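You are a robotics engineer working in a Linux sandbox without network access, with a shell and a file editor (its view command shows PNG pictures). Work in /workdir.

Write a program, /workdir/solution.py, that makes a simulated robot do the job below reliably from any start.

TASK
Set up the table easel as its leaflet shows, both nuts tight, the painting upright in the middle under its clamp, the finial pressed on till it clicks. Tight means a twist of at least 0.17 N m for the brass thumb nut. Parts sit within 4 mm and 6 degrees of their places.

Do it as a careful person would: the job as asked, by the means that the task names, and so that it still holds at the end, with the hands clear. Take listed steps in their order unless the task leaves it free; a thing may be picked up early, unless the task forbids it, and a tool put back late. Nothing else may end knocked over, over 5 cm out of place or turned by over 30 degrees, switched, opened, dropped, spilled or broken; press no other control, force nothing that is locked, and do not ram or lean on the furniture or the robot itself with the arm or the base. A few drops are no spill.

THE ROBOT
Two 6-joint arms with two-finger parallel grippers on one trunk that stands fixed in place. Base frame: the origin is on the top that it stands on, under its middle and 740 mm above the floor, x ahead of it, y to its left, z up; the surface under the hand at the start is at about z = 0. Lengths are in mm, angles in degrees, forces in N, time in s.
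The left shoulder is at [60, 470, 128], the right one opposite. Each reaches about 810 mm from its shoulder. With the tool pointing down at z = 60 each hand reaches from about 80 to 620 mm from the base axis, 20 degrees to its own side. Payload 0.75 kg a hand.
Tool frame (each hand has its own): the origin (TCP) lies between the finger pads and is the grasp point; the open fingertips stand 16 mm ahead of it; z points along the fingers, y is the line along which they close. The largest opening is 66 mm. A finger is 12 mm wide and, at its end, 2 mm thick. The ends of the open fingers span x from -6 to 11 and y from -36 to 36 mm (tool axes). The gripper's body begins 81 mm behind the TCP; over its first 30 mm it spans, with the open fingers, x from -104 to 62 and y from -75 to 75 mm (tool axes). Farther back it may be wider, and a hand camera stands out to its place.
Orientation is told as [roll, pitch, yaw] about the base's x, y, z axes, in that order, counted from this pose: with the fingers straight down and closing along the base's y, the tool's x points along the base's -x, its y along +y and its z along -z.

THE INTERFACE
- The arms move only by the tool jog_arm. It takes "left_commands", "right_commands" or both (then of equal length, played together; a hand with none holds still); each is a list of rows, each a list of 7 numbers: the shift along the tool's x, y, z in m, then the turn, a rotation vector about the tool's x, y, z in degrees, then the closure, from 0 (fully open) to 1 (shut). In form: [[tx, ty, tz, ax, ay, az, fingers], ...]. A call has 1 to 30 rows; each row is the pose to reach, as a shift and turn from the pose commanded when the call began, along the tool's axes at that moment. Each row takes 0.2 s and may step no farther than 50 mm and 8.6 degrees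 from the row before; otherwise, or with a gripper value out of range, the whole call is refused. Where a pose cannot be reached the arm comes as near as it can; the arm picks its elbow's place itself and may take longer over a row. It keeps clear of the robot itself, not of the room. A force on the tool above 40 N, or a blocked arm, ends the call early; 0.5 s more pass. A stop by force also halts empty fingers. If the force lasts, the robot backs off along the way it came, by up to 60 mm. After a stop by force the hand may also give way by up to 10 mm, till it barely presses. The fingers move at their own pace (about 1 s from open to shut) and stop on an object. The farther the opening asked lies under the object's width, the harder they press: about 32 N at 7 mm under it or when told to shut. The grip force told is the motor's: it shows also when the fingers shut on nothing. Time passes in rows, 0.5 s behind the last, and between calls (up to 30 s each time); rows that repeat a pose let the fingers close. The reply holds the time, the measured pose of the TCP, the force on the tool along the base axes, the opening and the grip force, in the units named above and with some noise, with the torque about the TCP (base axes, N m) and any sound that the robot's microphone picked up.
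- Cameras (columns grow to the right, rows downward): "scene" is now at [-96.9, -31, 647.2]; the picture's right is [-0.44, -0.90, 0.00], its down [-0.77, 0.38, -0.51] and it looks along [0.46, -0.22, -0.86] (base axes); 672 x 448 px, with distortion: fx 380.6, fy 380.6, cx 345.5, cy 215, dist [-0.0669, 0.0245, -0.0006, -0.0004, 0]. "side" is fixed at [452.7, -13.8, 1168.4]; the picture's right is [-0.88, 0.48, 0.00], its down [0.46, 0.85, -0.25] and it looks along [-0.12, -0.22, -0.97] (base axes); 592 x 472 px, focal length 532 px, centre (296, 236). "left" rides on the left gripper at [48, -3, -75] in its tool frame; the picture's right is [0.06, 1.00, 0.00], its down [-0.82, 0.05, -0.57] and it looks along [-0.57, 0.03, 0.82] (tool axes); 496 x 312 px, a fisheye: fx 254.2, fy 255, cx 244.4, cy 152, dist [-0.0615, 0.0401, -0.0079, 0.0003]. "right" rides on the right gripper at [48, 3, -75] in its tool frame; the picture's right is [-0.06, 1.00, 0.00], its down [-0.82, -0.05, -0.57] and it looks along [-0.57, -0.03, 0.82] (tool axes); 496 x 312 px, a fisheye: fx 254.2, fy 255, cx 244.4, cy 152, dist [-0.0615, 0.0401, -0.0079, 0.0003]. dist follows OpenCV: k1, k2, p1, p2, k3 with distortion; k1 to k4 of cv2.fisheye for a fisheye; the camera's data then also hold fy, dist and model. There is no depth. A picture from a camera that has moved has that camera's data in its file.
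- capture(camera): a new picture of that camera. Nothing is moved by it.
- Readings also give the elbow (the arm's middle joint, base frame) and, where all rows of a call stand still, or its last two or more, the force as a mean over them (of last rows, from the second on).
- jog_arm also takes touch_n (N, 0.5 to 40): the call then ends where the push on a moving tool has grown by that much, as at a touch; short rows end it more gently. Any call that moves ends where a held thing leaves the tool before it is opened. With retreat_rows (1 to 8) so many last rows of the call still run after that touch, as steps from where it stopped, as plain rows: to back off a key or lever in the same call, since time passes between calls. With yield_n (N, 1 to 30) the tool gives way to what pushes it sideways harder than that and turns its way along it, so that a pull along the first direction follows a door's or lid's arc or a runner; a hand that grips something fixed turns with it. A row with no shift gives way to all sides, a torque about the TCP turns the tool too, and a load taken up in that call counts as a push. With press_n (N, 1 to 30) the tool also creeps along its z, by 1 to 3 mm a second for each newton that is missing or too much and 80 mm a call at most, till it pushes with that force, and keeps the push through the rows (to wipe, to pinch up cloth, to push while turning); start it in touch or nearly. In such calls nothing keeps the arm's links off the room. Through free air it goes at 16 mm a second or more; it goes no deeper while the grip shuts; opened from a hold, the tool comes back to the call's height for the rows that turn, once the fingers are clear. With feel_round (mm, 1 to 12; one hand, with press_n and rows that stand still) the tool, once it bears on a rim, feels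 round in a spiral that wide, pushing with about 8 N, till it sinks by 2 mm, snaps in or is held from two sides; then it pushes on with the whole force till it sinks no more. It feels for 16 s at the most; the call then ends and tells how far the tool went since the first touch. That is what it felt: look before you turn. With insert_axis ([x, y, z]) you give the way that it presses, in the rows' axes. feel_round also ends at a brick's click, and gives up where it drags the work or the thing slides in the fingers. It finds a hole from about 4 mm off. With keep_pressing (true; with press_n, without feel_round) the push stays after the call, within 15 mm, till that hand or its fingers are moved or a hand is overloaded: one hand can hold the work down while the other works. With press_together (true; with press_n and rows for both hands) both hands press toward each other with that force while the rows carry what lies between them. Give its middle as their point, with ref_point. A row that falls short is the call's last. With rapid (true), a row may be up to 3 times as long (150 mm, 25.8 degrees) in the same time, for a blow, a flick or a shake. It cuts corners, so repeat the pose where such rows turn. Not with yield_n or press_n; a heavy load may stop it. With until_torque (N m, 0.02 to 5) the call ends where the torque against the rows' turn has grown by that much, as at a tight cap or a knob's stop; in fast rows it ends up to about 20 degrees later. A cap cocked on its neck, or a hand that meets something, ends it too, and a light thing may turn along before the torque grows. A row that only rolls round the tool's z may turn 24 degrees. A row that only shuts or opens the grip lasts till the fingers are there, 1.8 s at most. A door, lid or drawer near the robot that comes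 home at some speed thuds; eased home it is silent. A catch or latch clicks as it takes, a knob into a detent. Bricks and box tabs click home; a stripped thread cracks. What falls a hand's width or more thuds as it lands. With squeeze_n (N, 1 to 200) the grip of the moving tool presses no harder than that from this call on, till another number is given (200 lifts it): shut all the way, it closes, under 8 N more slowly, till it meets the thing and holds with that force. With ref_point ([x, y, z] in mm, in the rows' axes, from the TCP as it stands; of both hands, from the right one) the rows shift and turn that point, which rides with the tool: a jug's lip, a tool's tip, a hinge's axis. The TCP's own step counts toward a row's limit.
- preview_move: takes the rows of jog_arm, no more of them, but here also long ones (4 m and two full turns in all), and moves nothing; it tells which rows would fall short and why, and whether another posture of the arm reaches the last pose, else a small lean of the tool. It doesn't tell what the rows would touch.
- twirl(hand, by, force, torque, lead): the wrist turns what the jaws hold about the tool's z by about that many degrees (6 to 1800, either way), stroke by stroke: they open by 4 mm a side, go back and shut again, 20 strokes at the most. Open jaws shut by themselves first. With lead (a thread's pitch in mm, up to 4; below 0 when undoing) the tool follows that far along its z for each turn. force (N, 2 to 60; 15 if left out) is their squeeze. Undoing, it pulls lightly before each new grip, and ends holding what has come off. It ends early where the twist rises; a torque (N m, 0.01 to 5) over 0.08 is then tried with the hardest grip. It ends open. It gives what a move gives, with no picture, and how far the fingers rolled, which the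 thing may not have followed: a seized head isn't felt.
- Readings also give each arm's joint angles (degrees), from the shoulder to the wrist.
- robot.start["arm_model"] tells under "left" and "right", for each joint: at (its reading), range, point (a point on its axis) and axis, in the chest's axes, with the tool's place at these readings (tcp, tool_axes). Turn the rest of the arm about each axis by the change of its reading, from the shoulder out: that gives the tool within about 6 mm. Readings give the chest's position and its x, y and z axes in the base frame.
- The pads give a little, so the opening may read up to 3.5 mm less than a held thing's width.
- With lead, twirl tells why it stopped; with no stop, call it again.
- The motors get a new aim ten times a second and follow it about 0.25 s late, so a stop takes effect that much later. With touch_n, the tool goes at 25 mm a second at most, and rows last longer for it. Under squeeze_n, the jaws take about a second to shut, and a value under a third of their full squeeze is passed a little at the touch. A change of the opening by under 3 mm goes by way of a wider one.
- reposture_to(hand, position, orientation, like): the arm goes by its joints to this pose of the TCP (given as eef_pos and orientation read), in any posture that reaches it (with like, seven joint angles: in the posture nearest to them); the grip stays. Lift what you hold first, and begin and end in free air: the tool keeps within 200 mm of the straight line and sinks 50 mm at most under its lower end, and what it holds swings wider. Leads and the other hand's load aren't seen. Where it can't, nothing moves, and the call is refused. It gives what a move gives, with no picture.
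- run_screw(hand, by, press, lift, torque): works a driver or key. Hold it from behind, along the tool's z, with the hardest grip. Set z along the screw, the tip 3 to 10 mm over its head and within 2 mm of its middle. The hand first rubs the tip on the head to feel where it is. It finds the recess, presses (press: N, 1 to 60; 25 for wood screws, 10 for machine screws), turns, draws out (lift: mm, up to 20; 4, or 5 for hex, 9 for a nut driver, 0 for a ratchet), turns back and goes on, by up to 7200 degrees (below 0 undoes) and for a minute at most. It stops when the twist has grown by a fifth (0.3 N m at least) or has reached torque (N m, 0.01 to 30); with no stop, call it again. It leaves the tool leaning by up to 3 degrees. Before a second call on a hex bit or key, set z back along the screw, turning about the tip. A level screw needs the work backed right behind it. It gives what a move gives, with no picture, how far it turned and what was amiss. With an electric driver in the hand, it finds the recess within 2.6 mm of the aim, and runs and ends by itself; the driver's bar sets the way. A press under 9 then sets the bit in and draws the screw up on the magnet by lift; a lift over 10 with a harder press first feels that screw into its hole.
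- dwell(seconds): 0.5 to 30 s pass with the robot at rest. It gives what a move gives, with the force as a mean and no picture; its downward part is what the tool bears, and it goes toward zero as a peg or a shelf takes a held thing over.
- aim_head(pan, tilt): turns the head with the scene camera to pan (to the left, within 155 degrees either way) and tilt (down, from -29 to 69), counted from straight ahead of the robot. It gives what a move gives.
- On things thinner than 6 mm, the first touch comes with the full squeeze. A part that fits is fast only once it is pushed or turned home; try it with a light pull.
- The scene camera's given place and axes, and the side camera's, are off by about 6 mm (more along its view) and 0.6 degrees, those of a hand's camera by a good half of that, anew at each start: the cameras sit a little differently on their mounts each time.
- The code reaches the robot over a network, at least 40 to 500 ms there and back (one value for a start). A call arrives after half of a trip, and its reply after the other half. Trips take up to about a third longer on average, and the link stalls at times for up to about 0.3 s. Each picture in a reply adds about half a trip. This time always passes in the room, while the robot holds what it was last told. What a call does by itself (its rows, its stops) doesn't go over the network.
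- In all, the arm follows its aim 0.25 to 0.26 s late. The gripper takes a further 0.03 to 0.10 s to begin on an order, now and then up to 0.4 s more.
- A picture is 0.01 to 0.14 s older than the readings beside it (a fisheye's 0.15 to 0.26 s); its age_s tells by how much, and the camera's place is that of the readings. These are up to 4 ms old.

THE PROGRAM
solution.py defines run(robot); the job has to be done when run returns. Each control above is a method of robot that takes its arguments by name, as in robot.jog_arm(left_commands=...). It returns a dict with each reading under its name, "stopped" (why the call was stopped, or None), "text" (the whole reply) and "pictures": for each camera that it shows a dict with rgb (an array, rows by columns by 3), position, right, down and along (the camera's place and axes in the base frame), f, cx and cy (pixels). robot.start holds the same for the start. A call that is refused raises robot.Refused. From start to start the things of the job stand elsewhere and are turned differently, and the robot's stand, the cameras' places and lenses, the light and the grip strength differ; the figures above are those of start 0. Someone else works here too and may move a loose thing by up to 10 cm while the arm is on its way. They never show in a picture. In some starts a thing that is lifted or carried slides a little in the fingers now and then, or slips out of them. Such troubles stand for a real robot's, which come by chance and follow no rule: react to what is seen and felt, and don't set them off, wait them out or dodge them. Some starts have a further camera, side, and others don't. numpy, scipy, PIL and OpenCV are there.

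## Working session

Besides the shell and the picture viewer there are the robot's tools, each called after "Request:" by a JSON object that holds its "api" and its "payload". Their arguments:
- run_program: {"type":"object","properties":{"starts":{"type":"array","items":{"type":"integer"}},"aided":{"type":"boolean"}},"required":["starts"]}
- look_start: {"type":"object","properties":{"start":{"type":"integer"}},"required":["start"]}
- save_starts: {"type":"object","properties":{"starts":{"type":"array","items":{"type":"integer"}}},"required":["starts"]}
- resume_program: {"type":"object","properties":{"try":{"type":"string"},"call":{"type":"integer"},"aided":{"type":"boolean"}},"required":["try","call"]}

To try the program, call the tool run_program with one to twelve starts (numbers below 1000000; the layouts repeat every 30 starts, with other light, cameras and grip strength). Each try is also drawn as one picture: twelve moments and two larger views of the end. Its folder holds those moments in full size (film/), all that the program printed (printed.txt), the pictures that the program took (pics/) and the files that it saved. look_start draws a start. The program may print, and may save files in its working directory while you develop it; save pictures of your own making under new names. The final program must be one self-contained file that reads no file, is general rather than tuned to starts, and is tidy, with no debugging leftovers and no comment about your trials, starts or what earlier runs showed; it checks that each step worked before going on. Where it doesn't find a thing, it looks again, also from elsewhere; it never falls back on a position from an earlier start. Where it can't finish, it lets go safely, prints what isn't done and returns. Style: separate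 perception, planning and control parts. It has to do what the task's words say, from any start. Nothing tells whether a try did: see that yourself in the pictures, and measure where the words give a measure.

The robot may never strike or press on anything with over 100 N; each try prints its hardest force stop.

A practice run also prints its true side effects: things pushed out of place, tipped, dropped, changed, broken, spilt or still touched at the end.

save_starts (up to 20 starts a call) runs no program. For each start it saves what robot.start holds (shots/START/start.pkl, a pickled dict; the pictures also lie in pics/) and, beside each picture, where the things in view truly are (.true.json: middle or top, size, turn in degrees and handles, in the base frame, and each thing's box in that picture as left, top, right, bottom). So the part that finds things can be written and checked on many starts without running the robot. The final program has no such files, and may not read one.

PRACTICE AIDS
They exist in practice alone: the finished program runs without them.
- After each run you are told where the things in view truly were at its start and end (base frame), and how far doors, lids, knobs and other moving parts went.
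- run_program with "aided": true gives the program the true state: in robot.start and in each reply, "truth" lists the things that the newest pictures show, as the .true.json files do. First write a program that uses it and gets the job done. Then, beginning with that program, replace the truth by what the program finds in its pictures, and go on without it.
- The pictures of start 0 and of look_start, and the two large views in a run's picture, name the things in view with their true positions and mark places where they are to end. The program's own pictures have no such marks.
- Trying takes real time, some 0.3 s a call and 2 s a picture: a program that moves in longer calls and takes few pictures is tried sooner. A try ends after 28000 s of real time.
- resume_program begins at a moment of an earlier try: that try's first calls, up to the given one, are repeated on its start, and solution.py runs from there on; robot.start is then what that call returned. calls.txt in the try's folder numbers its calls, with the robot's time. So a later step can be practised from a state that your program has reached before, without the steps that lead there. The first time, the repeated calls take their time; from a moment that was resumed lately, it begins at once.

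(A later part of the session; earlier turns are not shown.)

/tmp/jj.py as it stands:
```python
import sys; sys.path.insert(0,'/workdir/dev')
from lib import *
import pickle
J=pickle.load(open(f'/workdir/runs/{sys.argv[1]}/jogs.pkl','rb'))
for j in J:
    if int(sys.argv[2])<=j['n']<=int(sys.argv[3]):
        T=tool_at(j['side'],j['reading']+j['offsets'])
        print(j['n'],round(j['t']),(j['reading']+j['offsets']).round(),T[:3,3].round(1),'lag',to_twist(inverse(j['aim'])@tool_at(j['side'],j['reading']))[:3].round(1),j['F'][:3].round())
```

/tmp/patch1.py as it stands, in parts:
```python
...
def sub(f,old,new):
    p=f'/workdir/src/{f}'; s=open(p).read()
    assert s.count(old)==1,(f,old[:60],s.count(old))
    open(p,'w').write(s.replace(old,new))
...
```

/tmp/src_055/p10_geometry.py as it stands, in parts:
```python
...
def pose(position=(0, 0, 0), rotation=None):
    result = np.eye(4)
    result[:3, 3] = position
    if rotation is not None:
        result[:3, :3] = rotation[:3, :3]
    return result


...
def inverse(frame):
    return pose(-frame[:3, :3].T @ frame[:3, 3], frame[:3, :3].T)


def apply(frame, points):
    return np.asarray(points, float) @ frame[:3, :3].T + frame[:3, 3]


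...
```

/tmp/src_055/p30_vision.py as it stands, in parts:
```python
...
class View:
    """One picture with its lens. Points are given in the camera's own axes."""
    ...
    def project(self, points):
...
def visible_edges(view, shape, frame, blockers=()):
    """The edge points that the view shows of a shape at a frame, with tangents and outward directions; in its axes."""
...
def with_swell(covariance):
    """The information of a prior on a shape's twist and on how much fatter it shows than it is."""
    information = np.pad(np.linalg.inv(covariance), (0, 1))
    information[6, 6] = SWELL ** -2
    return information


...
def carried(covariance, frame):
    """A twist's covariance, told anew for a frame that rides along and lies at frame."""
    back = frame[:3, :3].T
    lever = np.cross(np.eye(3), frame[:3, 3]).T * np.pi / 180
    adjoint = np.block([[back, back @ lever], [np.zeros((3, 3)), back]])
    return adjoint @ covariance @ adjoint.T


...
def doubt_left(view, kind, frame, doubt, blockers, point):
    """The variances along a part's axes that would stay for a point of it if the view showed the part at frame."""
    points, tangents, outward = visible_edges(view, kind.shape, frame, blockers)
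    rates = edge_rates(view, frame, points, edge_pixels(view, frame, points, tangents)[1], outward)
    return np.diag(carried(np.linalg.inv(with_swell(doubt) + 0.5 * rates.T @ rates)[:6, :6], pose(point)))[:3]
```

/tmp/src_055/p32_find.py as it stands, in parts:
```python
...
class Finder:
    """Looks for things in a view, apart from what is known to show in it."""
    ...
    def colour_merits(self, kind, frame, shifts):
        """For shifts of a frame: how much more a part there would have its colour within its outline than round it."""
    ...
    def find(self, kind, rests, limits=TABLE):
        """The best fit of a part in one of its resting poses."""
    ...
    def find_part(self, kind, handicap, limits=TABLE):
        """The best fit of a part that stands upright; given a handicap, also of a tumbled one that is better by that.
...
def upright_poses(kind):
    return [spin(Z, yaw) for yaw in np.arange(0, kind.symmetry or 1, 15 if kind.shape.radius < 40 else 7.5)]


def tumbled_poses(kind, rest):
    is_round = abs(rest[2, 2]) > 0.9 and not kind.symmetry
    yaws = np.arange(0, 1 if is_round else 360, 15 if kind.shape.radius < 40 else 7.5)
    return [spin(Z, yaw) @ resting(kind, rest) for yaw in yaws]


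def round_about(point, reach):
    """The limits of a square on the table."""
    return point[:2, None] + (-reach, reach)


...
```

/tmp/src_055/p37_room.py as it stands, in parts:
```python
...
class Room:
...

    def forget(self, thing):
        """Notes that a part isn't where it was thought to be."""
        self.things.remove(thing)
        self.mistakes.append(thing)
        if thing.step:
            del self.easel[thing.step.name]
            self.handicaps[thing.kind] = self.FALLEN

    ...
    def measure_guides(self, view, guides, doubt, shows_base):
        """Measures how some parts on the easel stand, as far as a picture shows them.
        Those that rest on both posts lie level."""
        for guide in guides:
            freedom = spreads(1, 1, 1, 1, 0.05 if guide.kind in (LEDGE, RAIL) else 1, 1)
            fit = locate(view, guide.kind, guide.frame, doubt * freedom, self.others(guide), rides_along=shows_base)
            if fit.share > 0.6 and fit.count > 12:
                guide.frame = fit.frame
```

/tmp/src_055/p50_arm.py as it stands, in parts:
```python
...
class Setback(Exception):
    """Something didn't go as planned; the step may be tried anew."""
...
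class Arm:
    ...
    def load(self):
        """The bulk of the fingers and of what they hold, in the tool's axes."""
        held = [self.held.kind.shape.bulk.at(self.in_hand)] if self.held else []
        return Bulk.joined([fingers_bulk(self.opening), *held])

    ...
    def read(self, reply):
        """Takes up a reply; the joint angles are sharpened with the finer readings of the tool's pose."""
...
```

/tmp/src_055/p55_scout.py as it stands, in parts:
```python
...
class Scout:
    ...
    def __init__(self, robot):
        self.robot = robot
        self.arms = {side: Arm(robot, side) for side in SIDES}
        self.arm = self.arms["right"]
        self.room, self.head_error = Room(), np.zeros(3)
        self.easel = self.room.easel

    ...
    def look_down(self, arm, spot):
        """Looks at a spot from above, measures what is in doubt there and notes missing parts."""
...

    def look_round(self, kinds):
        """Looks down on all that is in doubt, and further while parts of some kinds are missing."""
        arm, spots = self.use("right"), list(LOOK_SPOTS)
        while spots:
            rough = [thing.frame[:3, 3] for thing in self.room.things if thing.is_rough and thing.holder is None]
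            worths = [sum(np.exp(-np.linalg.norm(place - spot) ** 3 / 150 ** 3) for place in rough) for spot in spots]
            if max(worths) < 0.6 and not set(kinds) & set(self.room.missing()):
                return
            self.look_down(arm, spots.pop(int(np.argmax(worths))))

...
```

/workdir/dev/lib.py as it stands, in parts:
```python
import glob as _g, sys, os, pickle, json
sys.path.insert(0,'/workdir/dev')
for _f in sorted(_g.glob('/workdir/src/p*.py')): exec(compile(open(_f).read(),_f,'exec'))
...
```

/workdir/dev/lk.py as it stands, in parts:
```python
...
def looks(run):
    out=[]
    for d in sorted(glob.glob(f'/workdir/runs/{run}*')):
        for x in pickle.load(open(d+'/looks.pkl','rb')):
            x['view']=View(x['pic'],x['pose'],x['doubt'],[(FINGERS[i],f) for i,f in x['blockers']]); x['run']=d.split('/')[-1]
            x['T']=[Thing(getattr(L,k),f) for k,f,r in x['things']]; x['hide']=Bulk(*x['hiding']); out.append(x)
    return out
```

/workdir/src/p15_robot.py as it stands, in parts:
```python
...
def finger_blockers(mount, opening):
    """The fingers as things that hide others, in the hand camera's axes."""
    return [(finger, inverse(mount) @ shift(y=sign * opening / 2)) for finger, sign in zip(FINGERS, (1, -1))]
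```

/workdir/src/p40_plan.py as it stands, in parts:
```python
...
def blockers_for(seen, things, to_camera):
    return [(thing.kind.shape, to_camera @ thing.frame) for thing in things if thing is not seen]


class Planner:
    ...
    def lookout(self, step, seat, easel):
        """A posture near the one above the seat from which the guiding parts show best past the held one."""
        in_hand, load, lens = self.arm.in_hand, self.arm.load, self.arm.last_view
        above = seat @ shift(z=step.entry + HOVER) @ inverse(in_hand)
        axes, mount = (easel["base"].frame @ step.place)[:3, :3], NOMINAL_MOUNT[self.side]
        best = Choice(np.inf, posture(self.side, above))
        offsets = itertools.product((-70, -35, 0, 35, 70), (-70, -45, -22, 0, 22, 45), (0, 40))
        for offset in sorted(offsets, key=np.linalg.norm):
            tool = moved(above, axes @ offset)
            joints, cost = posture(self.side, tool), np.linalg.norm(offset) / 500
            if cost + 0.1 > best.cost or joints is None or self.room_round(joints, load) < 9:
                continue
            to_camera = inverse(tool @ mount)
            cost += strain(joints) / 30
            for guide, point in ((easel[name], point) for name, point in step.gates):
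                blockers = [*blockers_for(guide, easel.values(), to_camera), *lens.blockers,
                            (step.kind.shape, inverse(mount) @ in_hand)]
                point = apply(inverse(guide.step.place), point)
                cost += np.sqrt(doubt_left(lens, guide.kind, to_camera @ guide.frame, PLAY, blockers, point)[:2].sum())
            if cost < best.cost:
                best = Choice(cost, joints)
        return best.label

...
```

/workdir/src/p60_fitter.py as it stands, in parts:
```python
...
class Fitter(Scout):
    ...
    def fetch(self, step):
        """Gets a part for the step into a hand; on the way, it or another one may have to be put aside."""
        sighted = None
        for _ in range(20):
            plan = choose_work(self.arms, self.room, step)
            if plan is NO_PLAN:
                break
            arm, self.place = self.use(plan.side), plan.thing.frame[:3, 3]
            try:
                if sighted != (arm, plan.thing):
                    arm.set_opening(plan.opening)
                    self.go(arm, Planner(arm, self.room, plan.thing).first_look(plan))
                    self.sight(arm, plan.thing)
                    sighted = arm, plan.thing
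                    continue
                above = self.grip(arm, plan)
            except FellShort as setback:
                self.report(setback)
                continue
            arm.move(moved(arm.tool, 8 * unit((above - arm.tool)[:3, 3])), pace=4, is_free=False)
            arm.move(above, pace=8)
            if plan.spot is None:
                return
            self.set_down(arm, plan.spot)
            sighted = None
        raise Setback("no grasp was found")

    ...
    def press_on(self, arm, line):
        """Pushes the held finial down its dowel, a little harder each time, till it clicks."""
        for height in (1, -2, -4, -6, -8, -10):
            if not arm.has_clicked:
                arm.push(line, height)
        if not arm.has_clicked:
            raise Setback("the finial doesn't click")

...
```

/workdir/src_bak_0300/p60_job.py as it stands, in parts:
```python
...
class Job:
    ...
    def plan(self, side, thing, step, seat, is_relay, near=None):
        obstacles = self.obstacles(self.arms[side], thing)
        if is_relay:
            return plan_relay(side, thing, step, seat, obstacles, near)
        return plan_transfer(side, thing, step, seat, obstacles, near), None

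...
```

View /workdir/v/a.png

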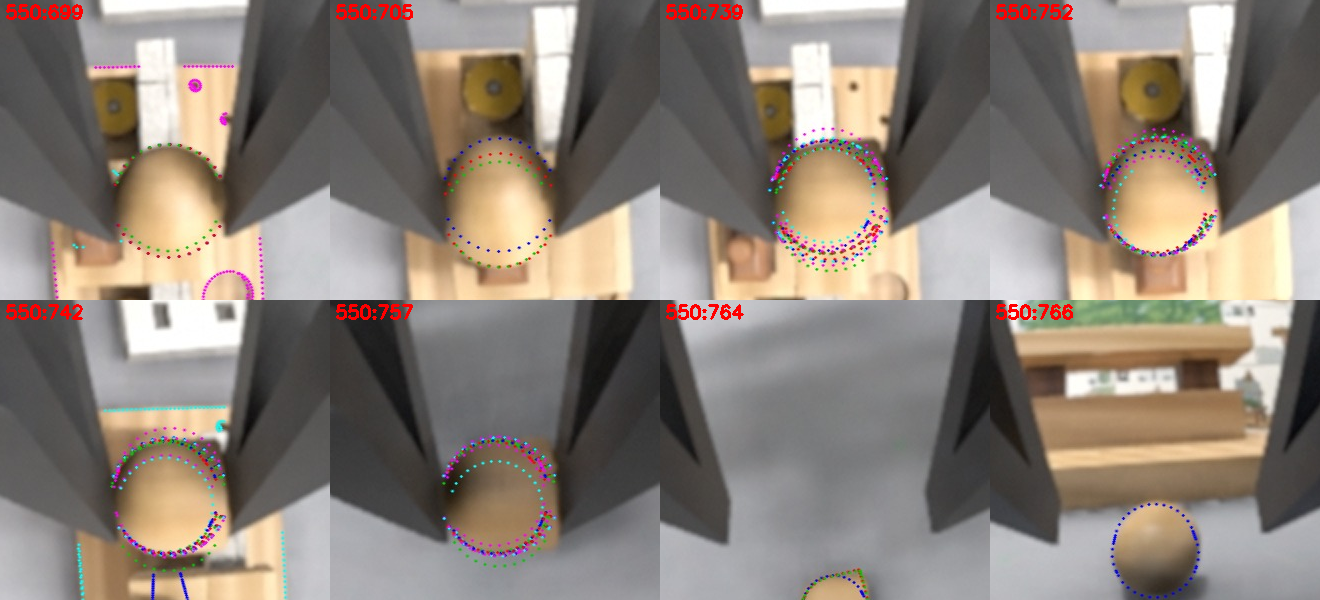

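```bash
cd /workdir; grep "STEP\|SEATED" runs/055_start550/log.txt | sed 's/ [0-9]*s\]//; s/\[//; s/SEATED//' | tr '\n' ' ' | sed 's/  */ /g; s/[0-9]* STEP/\n/g' | cut -c1-330; echo; for d in runs/05[35]_start*; do echo -n "${d: -3}: "; awk '/STEP 10/{f=1} /STEP 11/{printf "| "} /STEP 12/{exit} f&&/fit mast/&&c++<5{printf "%s ",$5} f&&/push -4.0/{printf "p "} /SETBACK/&&f&&/finial/{exit}' $d/log.txt | cut -c1-90; done | paste - -
```

```text
 0 left post 59 -0.08 0.21 0.6 
 1 right post 87 -0.8 -0.23 0.98 
 2 left collar 126 0.29 -0.01 -0.59 
 3 right collar 160 0.29 -0.39 0.29 
 4 ledge 199 -0.21 0.33 -0.51 
 5 head rail 235 0.71 0.05 0.12 
 6 left nut 259 -0.12 0.06 6.79 337 -0.67 -0.24 0.01 
 7 right nut 358 -1.51 0.11 5.71 428 -1.41 -0.19 -0.6 
 8 mast 469 -0.24 1.76 0.37 
 9 painting 612 2.93 0.05 -0.82 615 2.93 0.11 -1.21 633 0.31 0.13 -0.31 635 0.32 0.23 -0.61 
 10 clamp 686 -3.2 -1.23 1.35 
 11 finial 

420: 0.81/38 p | 0.61/50 p 0.23/3 p 0.47/7 p 0.30/3 p p 	422: 0.79/33 p | 0.62/10 p 
423: 0.76/37 p | 0.55/26 p 	429: 0.81/30 p | 0.00/0 p 0.00/0 p 
430: 0.80/36 p | 0.00/0 p 	432: 0.62/29 p 0.34/17 p | 0.48/31 p 
434: 0.82/41 p | 0.71/42 p 	435: 0.86/38 p | 0.57/36 p 
436: 0.81/46 p | 0.54/35 p 	437: 0.86/43 p | 0.53/10 p 
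438: 0.75/61 p | 0.55/39 p 	440: 0.76/47 p | 0.63/50 p 
541: 545: 0.80/57 p | 0.58/37 p 	546: 0.91/49 p | 0.75/45 p 
550: 0.69/24 p | 0.00/0 p 	552: 0.75/43 p | 0.63/12 p 
553: 0.83/57 p | 0.80/12 p 	557: 0.81/47 p | 0.66/39 p 
562: 0.00/0 p | 0.71/35 p 	564: 0.78/46 p | 0.00/0 p 
566: 0.78/62 p | 0.66/31 p 	568: 0.81/46 p | 0.50/11 p 
569: 0.64/45 p | 0.64/35 p 	
```

```bash
cd /workdir; awk '/STEP 9/{f=1} /STEP 10/{f=0} f' runs/055_start550/log.txt | grep "work\|picked\|brought\|calib\|SLIP" | sed 's/  */ /g' | cut -c1-120;  awk '/STEP 9/{f=1} /STEP 10/{f=0} f' runs/055_start550/log.txt | grep "push -" | sed 's/  */ /g; s/ [0-9]*s\] push//; s/->//; s/\. / /g' | awk 'NR<7||NR%4==0' | tr '\n' ';' ; echo; awk '/STEP 9/{f=1} /STEP 10/{f=0} f' runs/055_start550/log.txt | awk '/picked/{p=1} p' | grep "fit base\|fit ledge" | head -6 | sed 's/  */ /g'; n=$(awk '/STEP 9/{f=1} f&&/picked/{p=1} p&&/fit ledge/{gsub(/\[/,"",$1); print $1}' runs/055_start550/log.txt | sed -n '1p;2p;9p' | sed 's/^/055_start550:/'); python3 dev/dx.py 3 0.52 $n
```

```text
[469 733s] work painting [523. 50. 8.] left cost 6.78 tilt 54 w 14 open 32.0 
[482 761s] calibrated [-1. 0.8 -1.1 3.1 0.3 5.7] [ 4.9 2.2 5.1 -0.6 -0.1 -0.2] [ 336.9 -161.4 -0.1] -88.37
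[484 766s] work painting [523. 59. 8.] left cost 5.54 tilt 54 w 14 open 32.0 
[492 774s] picked 13.0 q [-25. 26. 85. -60. 49. -92.]
[498 788s] brought; release 0.0 q [ -51. 39. 46. -45. 61. -136.]
[624 947s] picked 13.0 q [ -50. 31. 69. -66. 43. -112.]
[505 -4.0  [ 1.8 -2.3 0.6] F [-0 -4 2.];[506 -6.5  [ 3.1 -1.6 -1 ] F [-5 3 3.];[515 -4.0  [ 0.3 -1.2 2.2] F [-4 0 -2.];[516 -6.5  [ 2 -0.9 -1.1] F [-3 1 4.];[520 -4.0  [ 0.1 -0.3 1.5] F [-3 1 -2.];[521 -6.5  [ 1.9 -0.2 -1.1] F [-4 1 4.];[535 -4.0  [ 1.7 0.8 -1.3] F [ 4 -5 3.];[555 -4.0  [0.6 0.6 0 ] F [ 2 -5 0.];[572 -4.0  [ 1 0.4 -1.1] F [ 4 -6 3.];[588 -4.0  [-1.2 -1.2 -2.8] F [ 4 -5 1.];[599 -2.5  [1.4 1.1 4.4] F [ 4 -6 3.];
[497 785s] fit base 0.89/90 [-3.2 0. -0.4 0. 0.2 -0. ]
[497 785s] fit ledge 0.24/11 [-0. 0. -0. -0. 0. -0.2]
[508 798s] fit base 0.84/53 [-1.4 -0.8 -0.1 -0. 0.1 -0. ]
[508 798s] fit ledge 0.37/26 [-0.1 0. -0. -0. -0. -0.2]
[518 810s] fit base 0.95/52 [-0.6 0.1 -0.3 0. 0.1 -0.2]
[518 810s] fit ledge 0.33/25 [-0.1 0. -0. -0. -0. -0.3]
```

View /workdir/v/a.png

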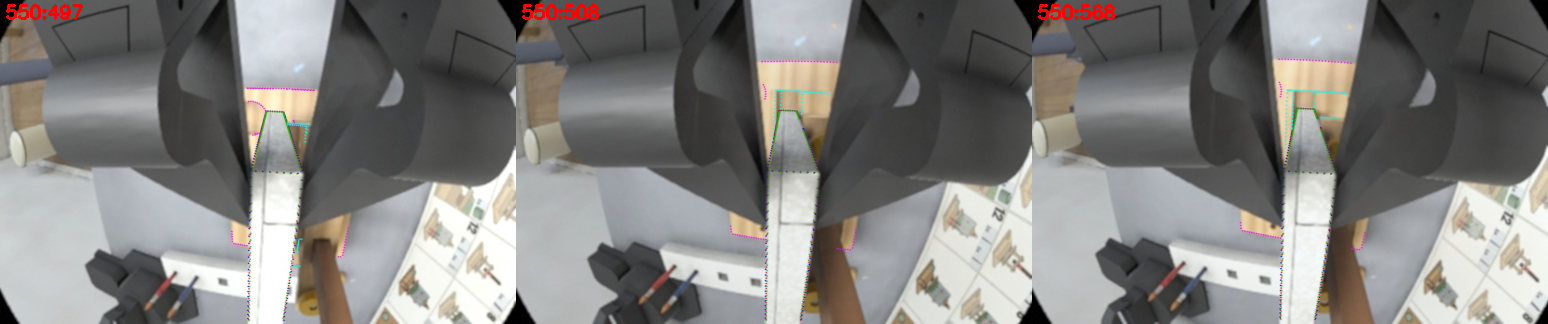

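```bash
cd /workdir; awk '/STEP 10/{f=1} /STEP 11/{f=0} f' runs/055_start550/log.txt | grep -v "fit clamp\|confirm\|checkp" | sed 's/  */ /g' | cut -c1-100; python3 /tmp/jj.py 055_start550 595 690 | awk -F'[' '{n=split($NF,a,/[] ]+/); m=0; for(i=1;i<=n;i++) if(a[i]+0>m||-a[i]>m) m=(a[i]>0?a[i]:-a[i]); if(m>=7) print}' | sed 's/  */ /g'; awk -F'[][ ]' '$2>=600 && $2<=640' runs/055_start550/log.txt | grep "fit base\|push" | sed 's/  */ /g'
```

```text
[635 974s] STEP 10 clamp
[635 974s] work clamp [382. 161. -0.] left cost 10.58 tilt 0 w 49 open 66.0 relay [240. 30. 0.]
[637 980s] work clamp [378. 166. -1.] left cost 10.27 tilt 0 w 49 open 66.0 relay [240. 30. 0.]
[643 988s] picked 47.7 q [-44. 26. 94. -0. 60. 13.]
[653 1001s] work clamp [240. 30. 0.] right cost 3.61 tilt -28 w 40 open 58.0 
[656 1013s] work clamp [245. 29. -0.] right cost 3.35 tilt -28 w 40 open 58.0 
[664 1021s] picked 38.7 q [ 79. 39. 75. -31. 64. 93.]
[669 1032s] fit base 0.00/0 [0. 0. 0. 0. 0. 0.]
[669 1032s] fit mast 0.69/24 [ 0.6 0.4 0.1 -1.7 2. -0.1]
[670 1034s] brought; release 0.0 q [ 47. 14. 58. -11. 95. 45.]
[675 1040s] push -4.0 -> [-0.5 0.1 -2.4] F [3. 4. 3.]
[676 1041s] push -6.5 -> [ 0.1 0.5 -7.3] F [4. 3. 3.]
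[680 1046s] push 4.14 -> [ 0.1 -1.2 4.5] F [2. 0. 2.]
[681 1048s] push -2.5 -> [0.3 0.5 0.2] F [3. 2. 6.]
[686 1057s] fit base 0.76/134 [ 4.5 0.1 -0.1 -0. -0. -0.5]
[686 1057s] SEATED -3.2 -1.23 1.35
[602 905s] push -2.5 -> [0.7 0.8 4.8] F [ 3. -4. -0.]
[605 908s] push -2.5 -> [ 1.6 -1.4 1.5] F [ 3. -4. 1.]
[612 926s] fit base 0.94/132 [-1.1 -1.5 -0.7 -0. 0. 0.4]
[615 934s] fit base 0.71/64 [-0.1 0.7 -0.1 -0. 0. -0. ]
[627 951s] push -2.5 -> [ 1.3 -2.1 0.1] F [ 5. -4. 3.]
[633 967s] fit base 0.94/133 [ 0.6 0. -0.6 -0. 0. 0.2]
[635 974s] fit base 0.71/75 [-0.2 0.3 -0.1 -0. 0. -0.2]
```

```bash
cd /workdir; a=""; for r in 053_start429 055_start564 053_start435 055_start568 053_start436 055_start550; do n=$(awk '/STEP 11/{f=1} f&&/fit mast/{gsub(/\[/,"",$1); print $1; exit}' runs/$r/log.txt); a="$a $r:$n:280,200,440,424"; done; python3 dev/dx.py 3 0.95 $a
```

```text
(no output)
```

View /workdir/v/a.png

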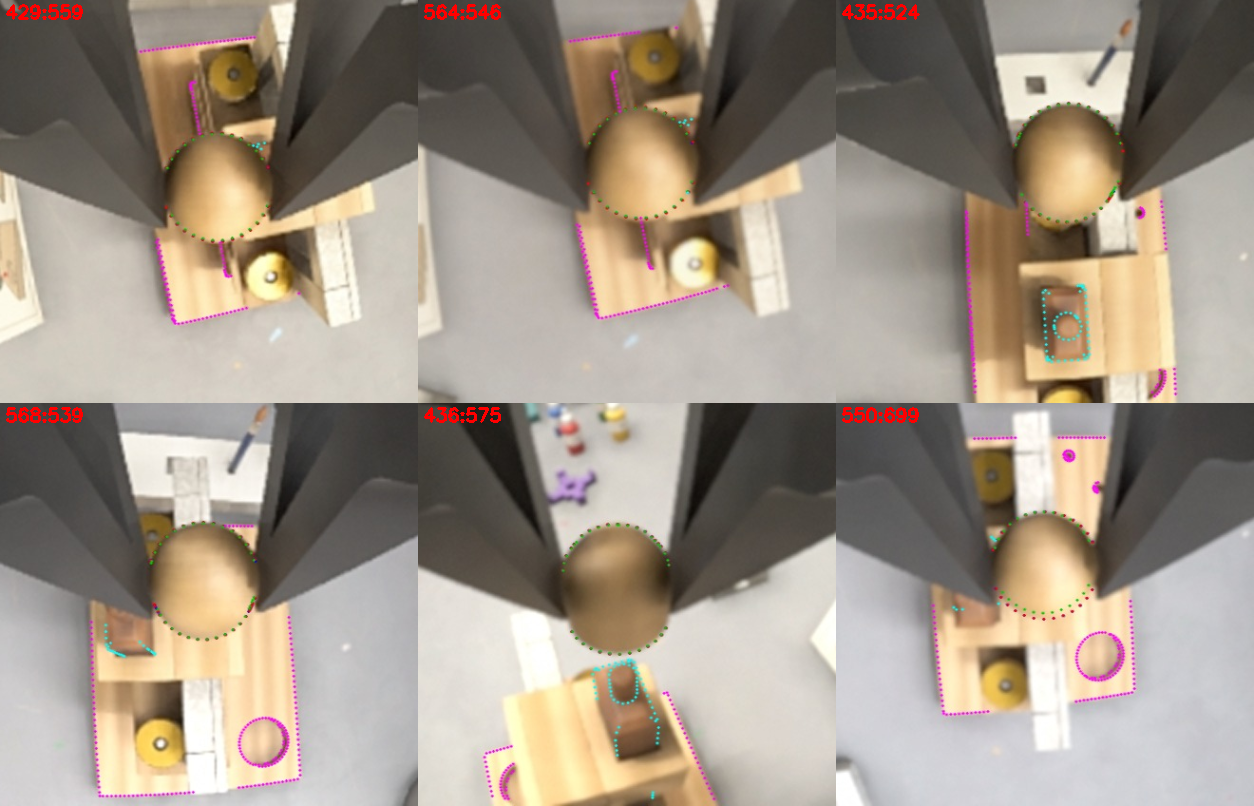

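```bash
cd /workdir; python3 - <<'EOF'
exec(open('/tmp/patch1.py').read())
sub('p40_plan.py','''                blockers = [*blockers_for(guide, easel.values(), to_camera), *lens.blockers,
                            (step.kind.shape, inverse(mount) @ in_hand)]
''','''                blockers = [*blockers_for(guide, easel.values(), to_camera), *finger_blockers(mount, self.arm.opening),
                            (step.kind.shape, inverse(mount) @ in_hand)]
''')
sub('p30_vision.py','''    return np.diag(carried(np.linalg.inv(with_swell(doubt) + 0.5 * rates.T @ rates)[:6, :6], pose(point)))[:3]''',
'''    trust = 0.5 * min(len(points) / 40, 1) ** 2
    return np.diag(carried(np.linalg.inv(with_swell(doubt) + trust * rates.T @ rates)[:6, :6], pose(point)))[:3]''')
sub('p37_room.py','''        Those that rest on both posts lie level."""''','''        Those that rest on both posts lie level; the mast's dowel hardly stands out from it."""''')
sub('p37_room.py','''            if fit.share > 0.6 and fit.count > 12:
''','''            if fit.share > 0.6 and fit.count > 12 or guide.kind is MAST and fit.share > 0.5 and fit.count > 24:
''')
sub('p37_room.py','''    def forget(self, thing):''','''    def detach(self, thing):
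        del self.easel[thing.step.name]
        thing.step = thing.holder = None

    def forget(self, thing):''')
sub('p37_room.py','''            del self.easel[thing.step.name]
            self.handicaps''','''            self.detach(thing)
            self.handicaps''')
sub('p60_fitter.py','''        if not arm.has_clicked:
            raise Setback("the finial''','''        if not arm.has_clicked:
            self.room.detach(arm.held)
            raise Setback("the finial''')
sub('p55_scout.py','''        self.arm = self.arms["right"]
''','''        self.arm = self.builder = self.arms["right"]
''')
sub('p55_scout.py','''    def look_round(self, kinds):''','''    def take_over(self, arm):
        """Has an arm measure the base anew if the other one worked on the easel last: each reckons a little amiss."""
        if arm is not self.builder:
            self.builder, self.easel["base"].is_rough = arm, True
            self.look_down(arm, self.easel["base"].frame[:3, 3])

    def look_round(self, kinds):''')
sub('p60_fitter.py','''            try:
                if sighted != (arm, plan.thing):
''','''            try:
                if plan.spot is None:
                    self.take_over(arm)
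                if sighted != (arm, plan.thing):
''')
EOF
sed -n '/def find_part/,$p' src/p32_find.py | sed -n '1,22p'; sed -n '/def verified/,/^$/p' src/p32_find.py; python3 - <<'EOF'
import sys; sys.path.insert(0,'/workdir/dev')
from lib import *
import pickle,cv2
Lk={l['n']:l for l in pickle.load(open('/workdir/runs/055_start550/looks.pkl','rb'))}; ims=[]
for n,l in Lk.items():
    if n<688: continue
    v=View(l['pic'],l['pose']); p=(428,-326,10) if n<700 else (393,-379,10) if n<740 else (150,-150,10)
    u=v.project(apply(inverse(v.pose),np.array(p,float))); im=cv2.getRectSubPix((255*(v.rgb[:,:,::-1]/255)**.8).astype(np.uint8),(70,70),tuple(map(float,u)))
    im=cv2.resize(im[::-1,::-1],(140,140),interpolation=cv2.INTER_CUBIC); cv2.putText(im,str(n),(2,12),0,.45,(0,0,255)); ims.append(im)
ims=ims[:16]+[ims[0]*0]*(16-len(ims[:16])); cv2.imwrite('/workdir/v/a.png',np.vstack([np.hstack(ims[:8]),np.hstack(ims[8:])]))
EOF
```

```text
    def find_part(self, kind, handicap, limits=TABLE):
        """The best fit of a part that stands upright; given a handicap, also of a tumbled one that is better by that.
        Of poses that look alike, the one that accounts for more edges is favoured."""
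        upright = self.find(kind, upright_poses(kind), limits)
        finds = [upright, *(self.find(kind, tumbled_poses(kind, rest), limits) for rest in kind.rests if handicap)]
        most = max(find.edges for find in finds) + 1
        return max(finds, key=lambda find: find.merit + 0.5 * find.edges / most - (0 if find is upright else handicap))


def upright_poses(kind):
    return [spin(Z, yaw) for yaw in np.arange(0, kind.symmetry or 1, 15 if kind.shape.radius < 40 else 7.5)]


def tumbled_poses(kind, rest):
    is_round = abs(rest[2, 2]) > 0.9 and not kind.symmetry
    yaws = np.arange(0, 1 if is_round else 360, 15 if kind.shape.radius < 40 else 7.5)
    return [spin(Z, yaw) @ resting(kind, rest) for yaw in yaws]


def round_about(point, reach):
    """The limits of a square on the table."""
    return point[:2, None] + (-reach, reach)
    def verified(self, kind, frame):
        """The fit of a part's edges about a frame, with the merit of edges and colour together."""
        doubt = lying_doubt(frame, 3 + kind.shape.radius / 15, 5)
        fit = locate(self.view, kind, frame, doubt, self.known, 3 + int(kind.shape.radius / 40), rides_along=True)
        colour = self.colour_merits(kind, fit.frame, np.zeros((1, 3)))[0]
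        return Find(min(fit.share, fit.count / 16) + colour, fit.frame, fit.count)
```

View /workdir/v/a.png

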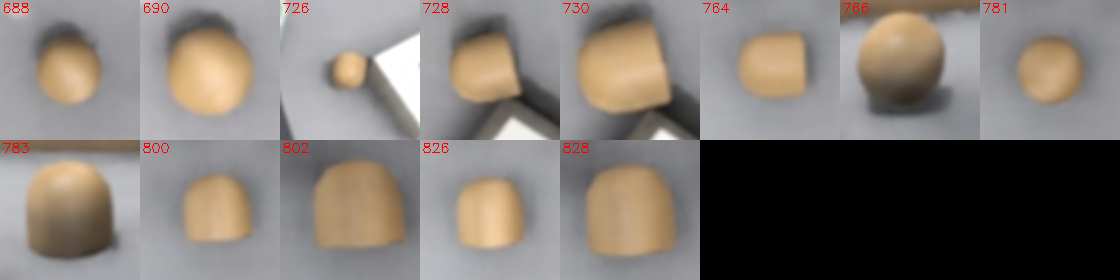

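```bash
cd /workdir; sed -n '/    def find(self/,/^$/p' src/p32_find.py; cat > dev/t_fin.py <<'EOF'
import sys; sys.path.insert(0,'/workdir/dev')
import lib as L
from lib import *
import pickle,cv2
Lk={l['n']:l for l in pickle.load(open('/workdir/runs/055_start550/looks.pkl','rb'))}; rows=[[],[]]
for n,want in ((688,'U'),(690,'U'),(726,'L'),(728,'L'),(730,'L'),(764,'L'),(781,'U'),(783,'U'),(800,'L')):
    l=Lk[n]; v=View(l['pic'],l['pose'],l['doubt'],[(FINGERS[a],b) for a,b in l['blockers']]); p=np.array((428,-326,10) if n<700 else (393,-379,10) if n<740 else (150,-150,10),float)
    f=Finder(v); lim=round_about(p,25); fs=[f.find(FINIAL,upright_poses(FINIAL),lim),f.find(FINIAL,tumbled_poses(FINIAL,ON_FRONT),lim)]
    r=f.find_part(FINIAL,.04,lim)
    print(n,want,'U' if r.frame[2,2]>.9 else 'L',*['%.2f(c%.2f)/%d'%(x.merit,f.colour_merits(FINIAL,x.frame,np.zeros((1,3)))[0],x.edges) for x in fs])
    u=v.project(apply(inverse(v.pose),p))
    for row,x in zip(rows,fs):
        im=cv2.resize(cv2.getRectSubPix((255*(v.rgb[:,:,::-1]/255)**.8).astype(np.uint8),(65,65),tuple(map(float,u))),(130,130),interpolation=cv2.INTER_CUBIC)
        fr=inverse(v.pose)@x.frame; Q,_,_=visible_edges(v,FINIAL.shape,fr,v.blockers)
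        for q in (v.project(apply(fr,Q))-u)*2+64.5: cv2.circle(im,(int(q[0]*16),int(q[1]*16)),14,(255,0,0),-1,cv2.LINE_AA,4)
        row.append(im[::-1,::-1])
cv2.imwrite('/workdir/v/a.png',np.vstack([np.hstack(r) for r in rows]))
EOF
python3 dev/t_fin.py
```

```text
    def find(self, kind, rests, limits=TABLE):
        """The best fit of a part in one of its resting poses."""
        tried, best = [], Find(0.0, None)
        for guess in self.guesses(kind, rests, limits):
            if len(tried) > 4 + len(rests) / 12 or guess.merit + 1.15 < best.merit:
                break
            if not any(is_alike(kind, guess.frame, other) for other in tried):
                tried.append(guess.frame)
                best = max(best, self.verified(kind, guess.frame), key=lambda find: find.merit)
        return best

688 U U 1.62(c0.92)/29 1.47(c0.96)/35
690 U L 1.47(c0.89)/25 1.54(c0.96)/30
726 L L 1.60(c0.95)/28 1.58(c0.98)/34
728 L L 1.40(c0.79)/27 1.47(c0.93)/26
730 L L 1.31(c0.69)/25 1.41(c0.92)/24
764 L L 1.46(c0.85)/25 1.59(c0.95)/32
781 U L 1.55(c0.95)/25 1.52(c0.98)/34
783 U U 1.62(c0.82)/41 1.22(c0.77)/22
800 L U 1.57(c0.89)/29 1.46(c0.94)/26
```

View /workdir/v/a.png

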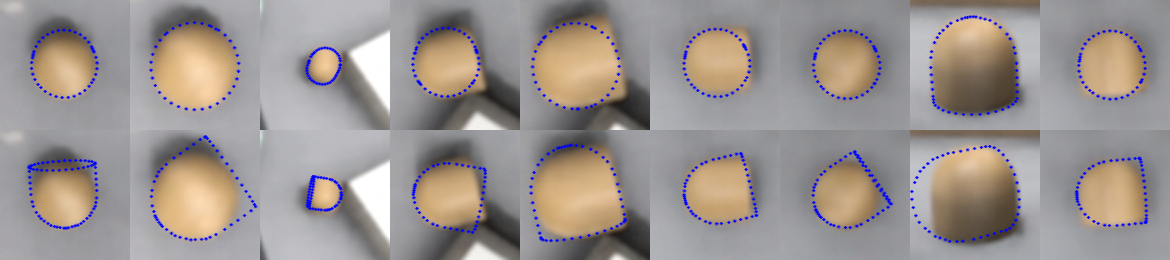

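```bash
cd /workdir && ls src dev && wc -l src/*.py && cat dev/mkreal.sh dev/mk0.sh && ls runs | tail -15
```

```text
dev:
__pycache__
cam.py
dm.py
dx.py
errdata.pkl
errfit0.py
errfit1.py
errfit2.py
errfit3.py
fing.pkl
fing0.py
fing1.py
fit_b.py
fit_c.py
fit_d.py
fr.py
fr2.py
fr3.py
gt.py
jq.py
kin.py
lg.sh
lib.py
lk.py
ls.sh
mk.sh
mk0.sh
mkm.sh
mkreal.sh
mos.py
mot.py
plot.py
rf.py
sm.py
surv.py
t_blind.py
t_br.py
t_br2.py
t_col.py
t_dim.py
t_fin.py
t_find.py
t_guard.py
t_held.py
t_nut.py
t_paint.py
t_ped.py
t_perch.py
t_plan.py
t_search.py
t_self.py
t_tumble.py
t_upright.py
t_wall.py
t_why.py
tab.py
tab2.py
top.py
truth.py
why.py
wrap.py
zoom.py

src:
p00_head.py
p10_geometry.py
p15_robot.py
p20_parts.py
p30_vision.py
p32_find.py
p35_calib.py
p37_room.py
p40_plan.py
p50_arm.py
p55_scout.py
p60_fitter.py
p70_job.py
    19 src/p00_head.py
   311 src/p10_geometry.py
   129 src/p15_robot.py
   203 src/p20_parts.py
   281 src/p30_vision.py
   192 src/p32_find.py
    64 src/p35_calib.py
   225 src/p37_room.py
   403 src/p40_plan.py
   224 src/p50_arm.py
   189 src/p55_scout.py
   345 src/p60_fitter.py
   120 src/p70_job.py
  2705 total
#!/bin/bash
python3 - <<'PY'
import glob
open('/workdir/solution.py','w').write('\n\n\n'.join(open(f).read().strip('\n') for f in sorted(glob.glob('/workdir/src/p*.py')))+'\n')
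PY
#!/bin/bash
cat > /workdir/solution.py <<E
import sys; sys.path.insert(0,'/workdir/dev')
import wrap as W
from lib import *
def run(robot):
    W.install(); W.steps(W.begin(robot),-1,$1)
E
053_start438
053_start440
054_start437
055_start541
055_start545
055_start546
055_start550
055_start552
055_start553
055_start557
055_start562
055_start564
055_start566
055_start568
055_start569
```

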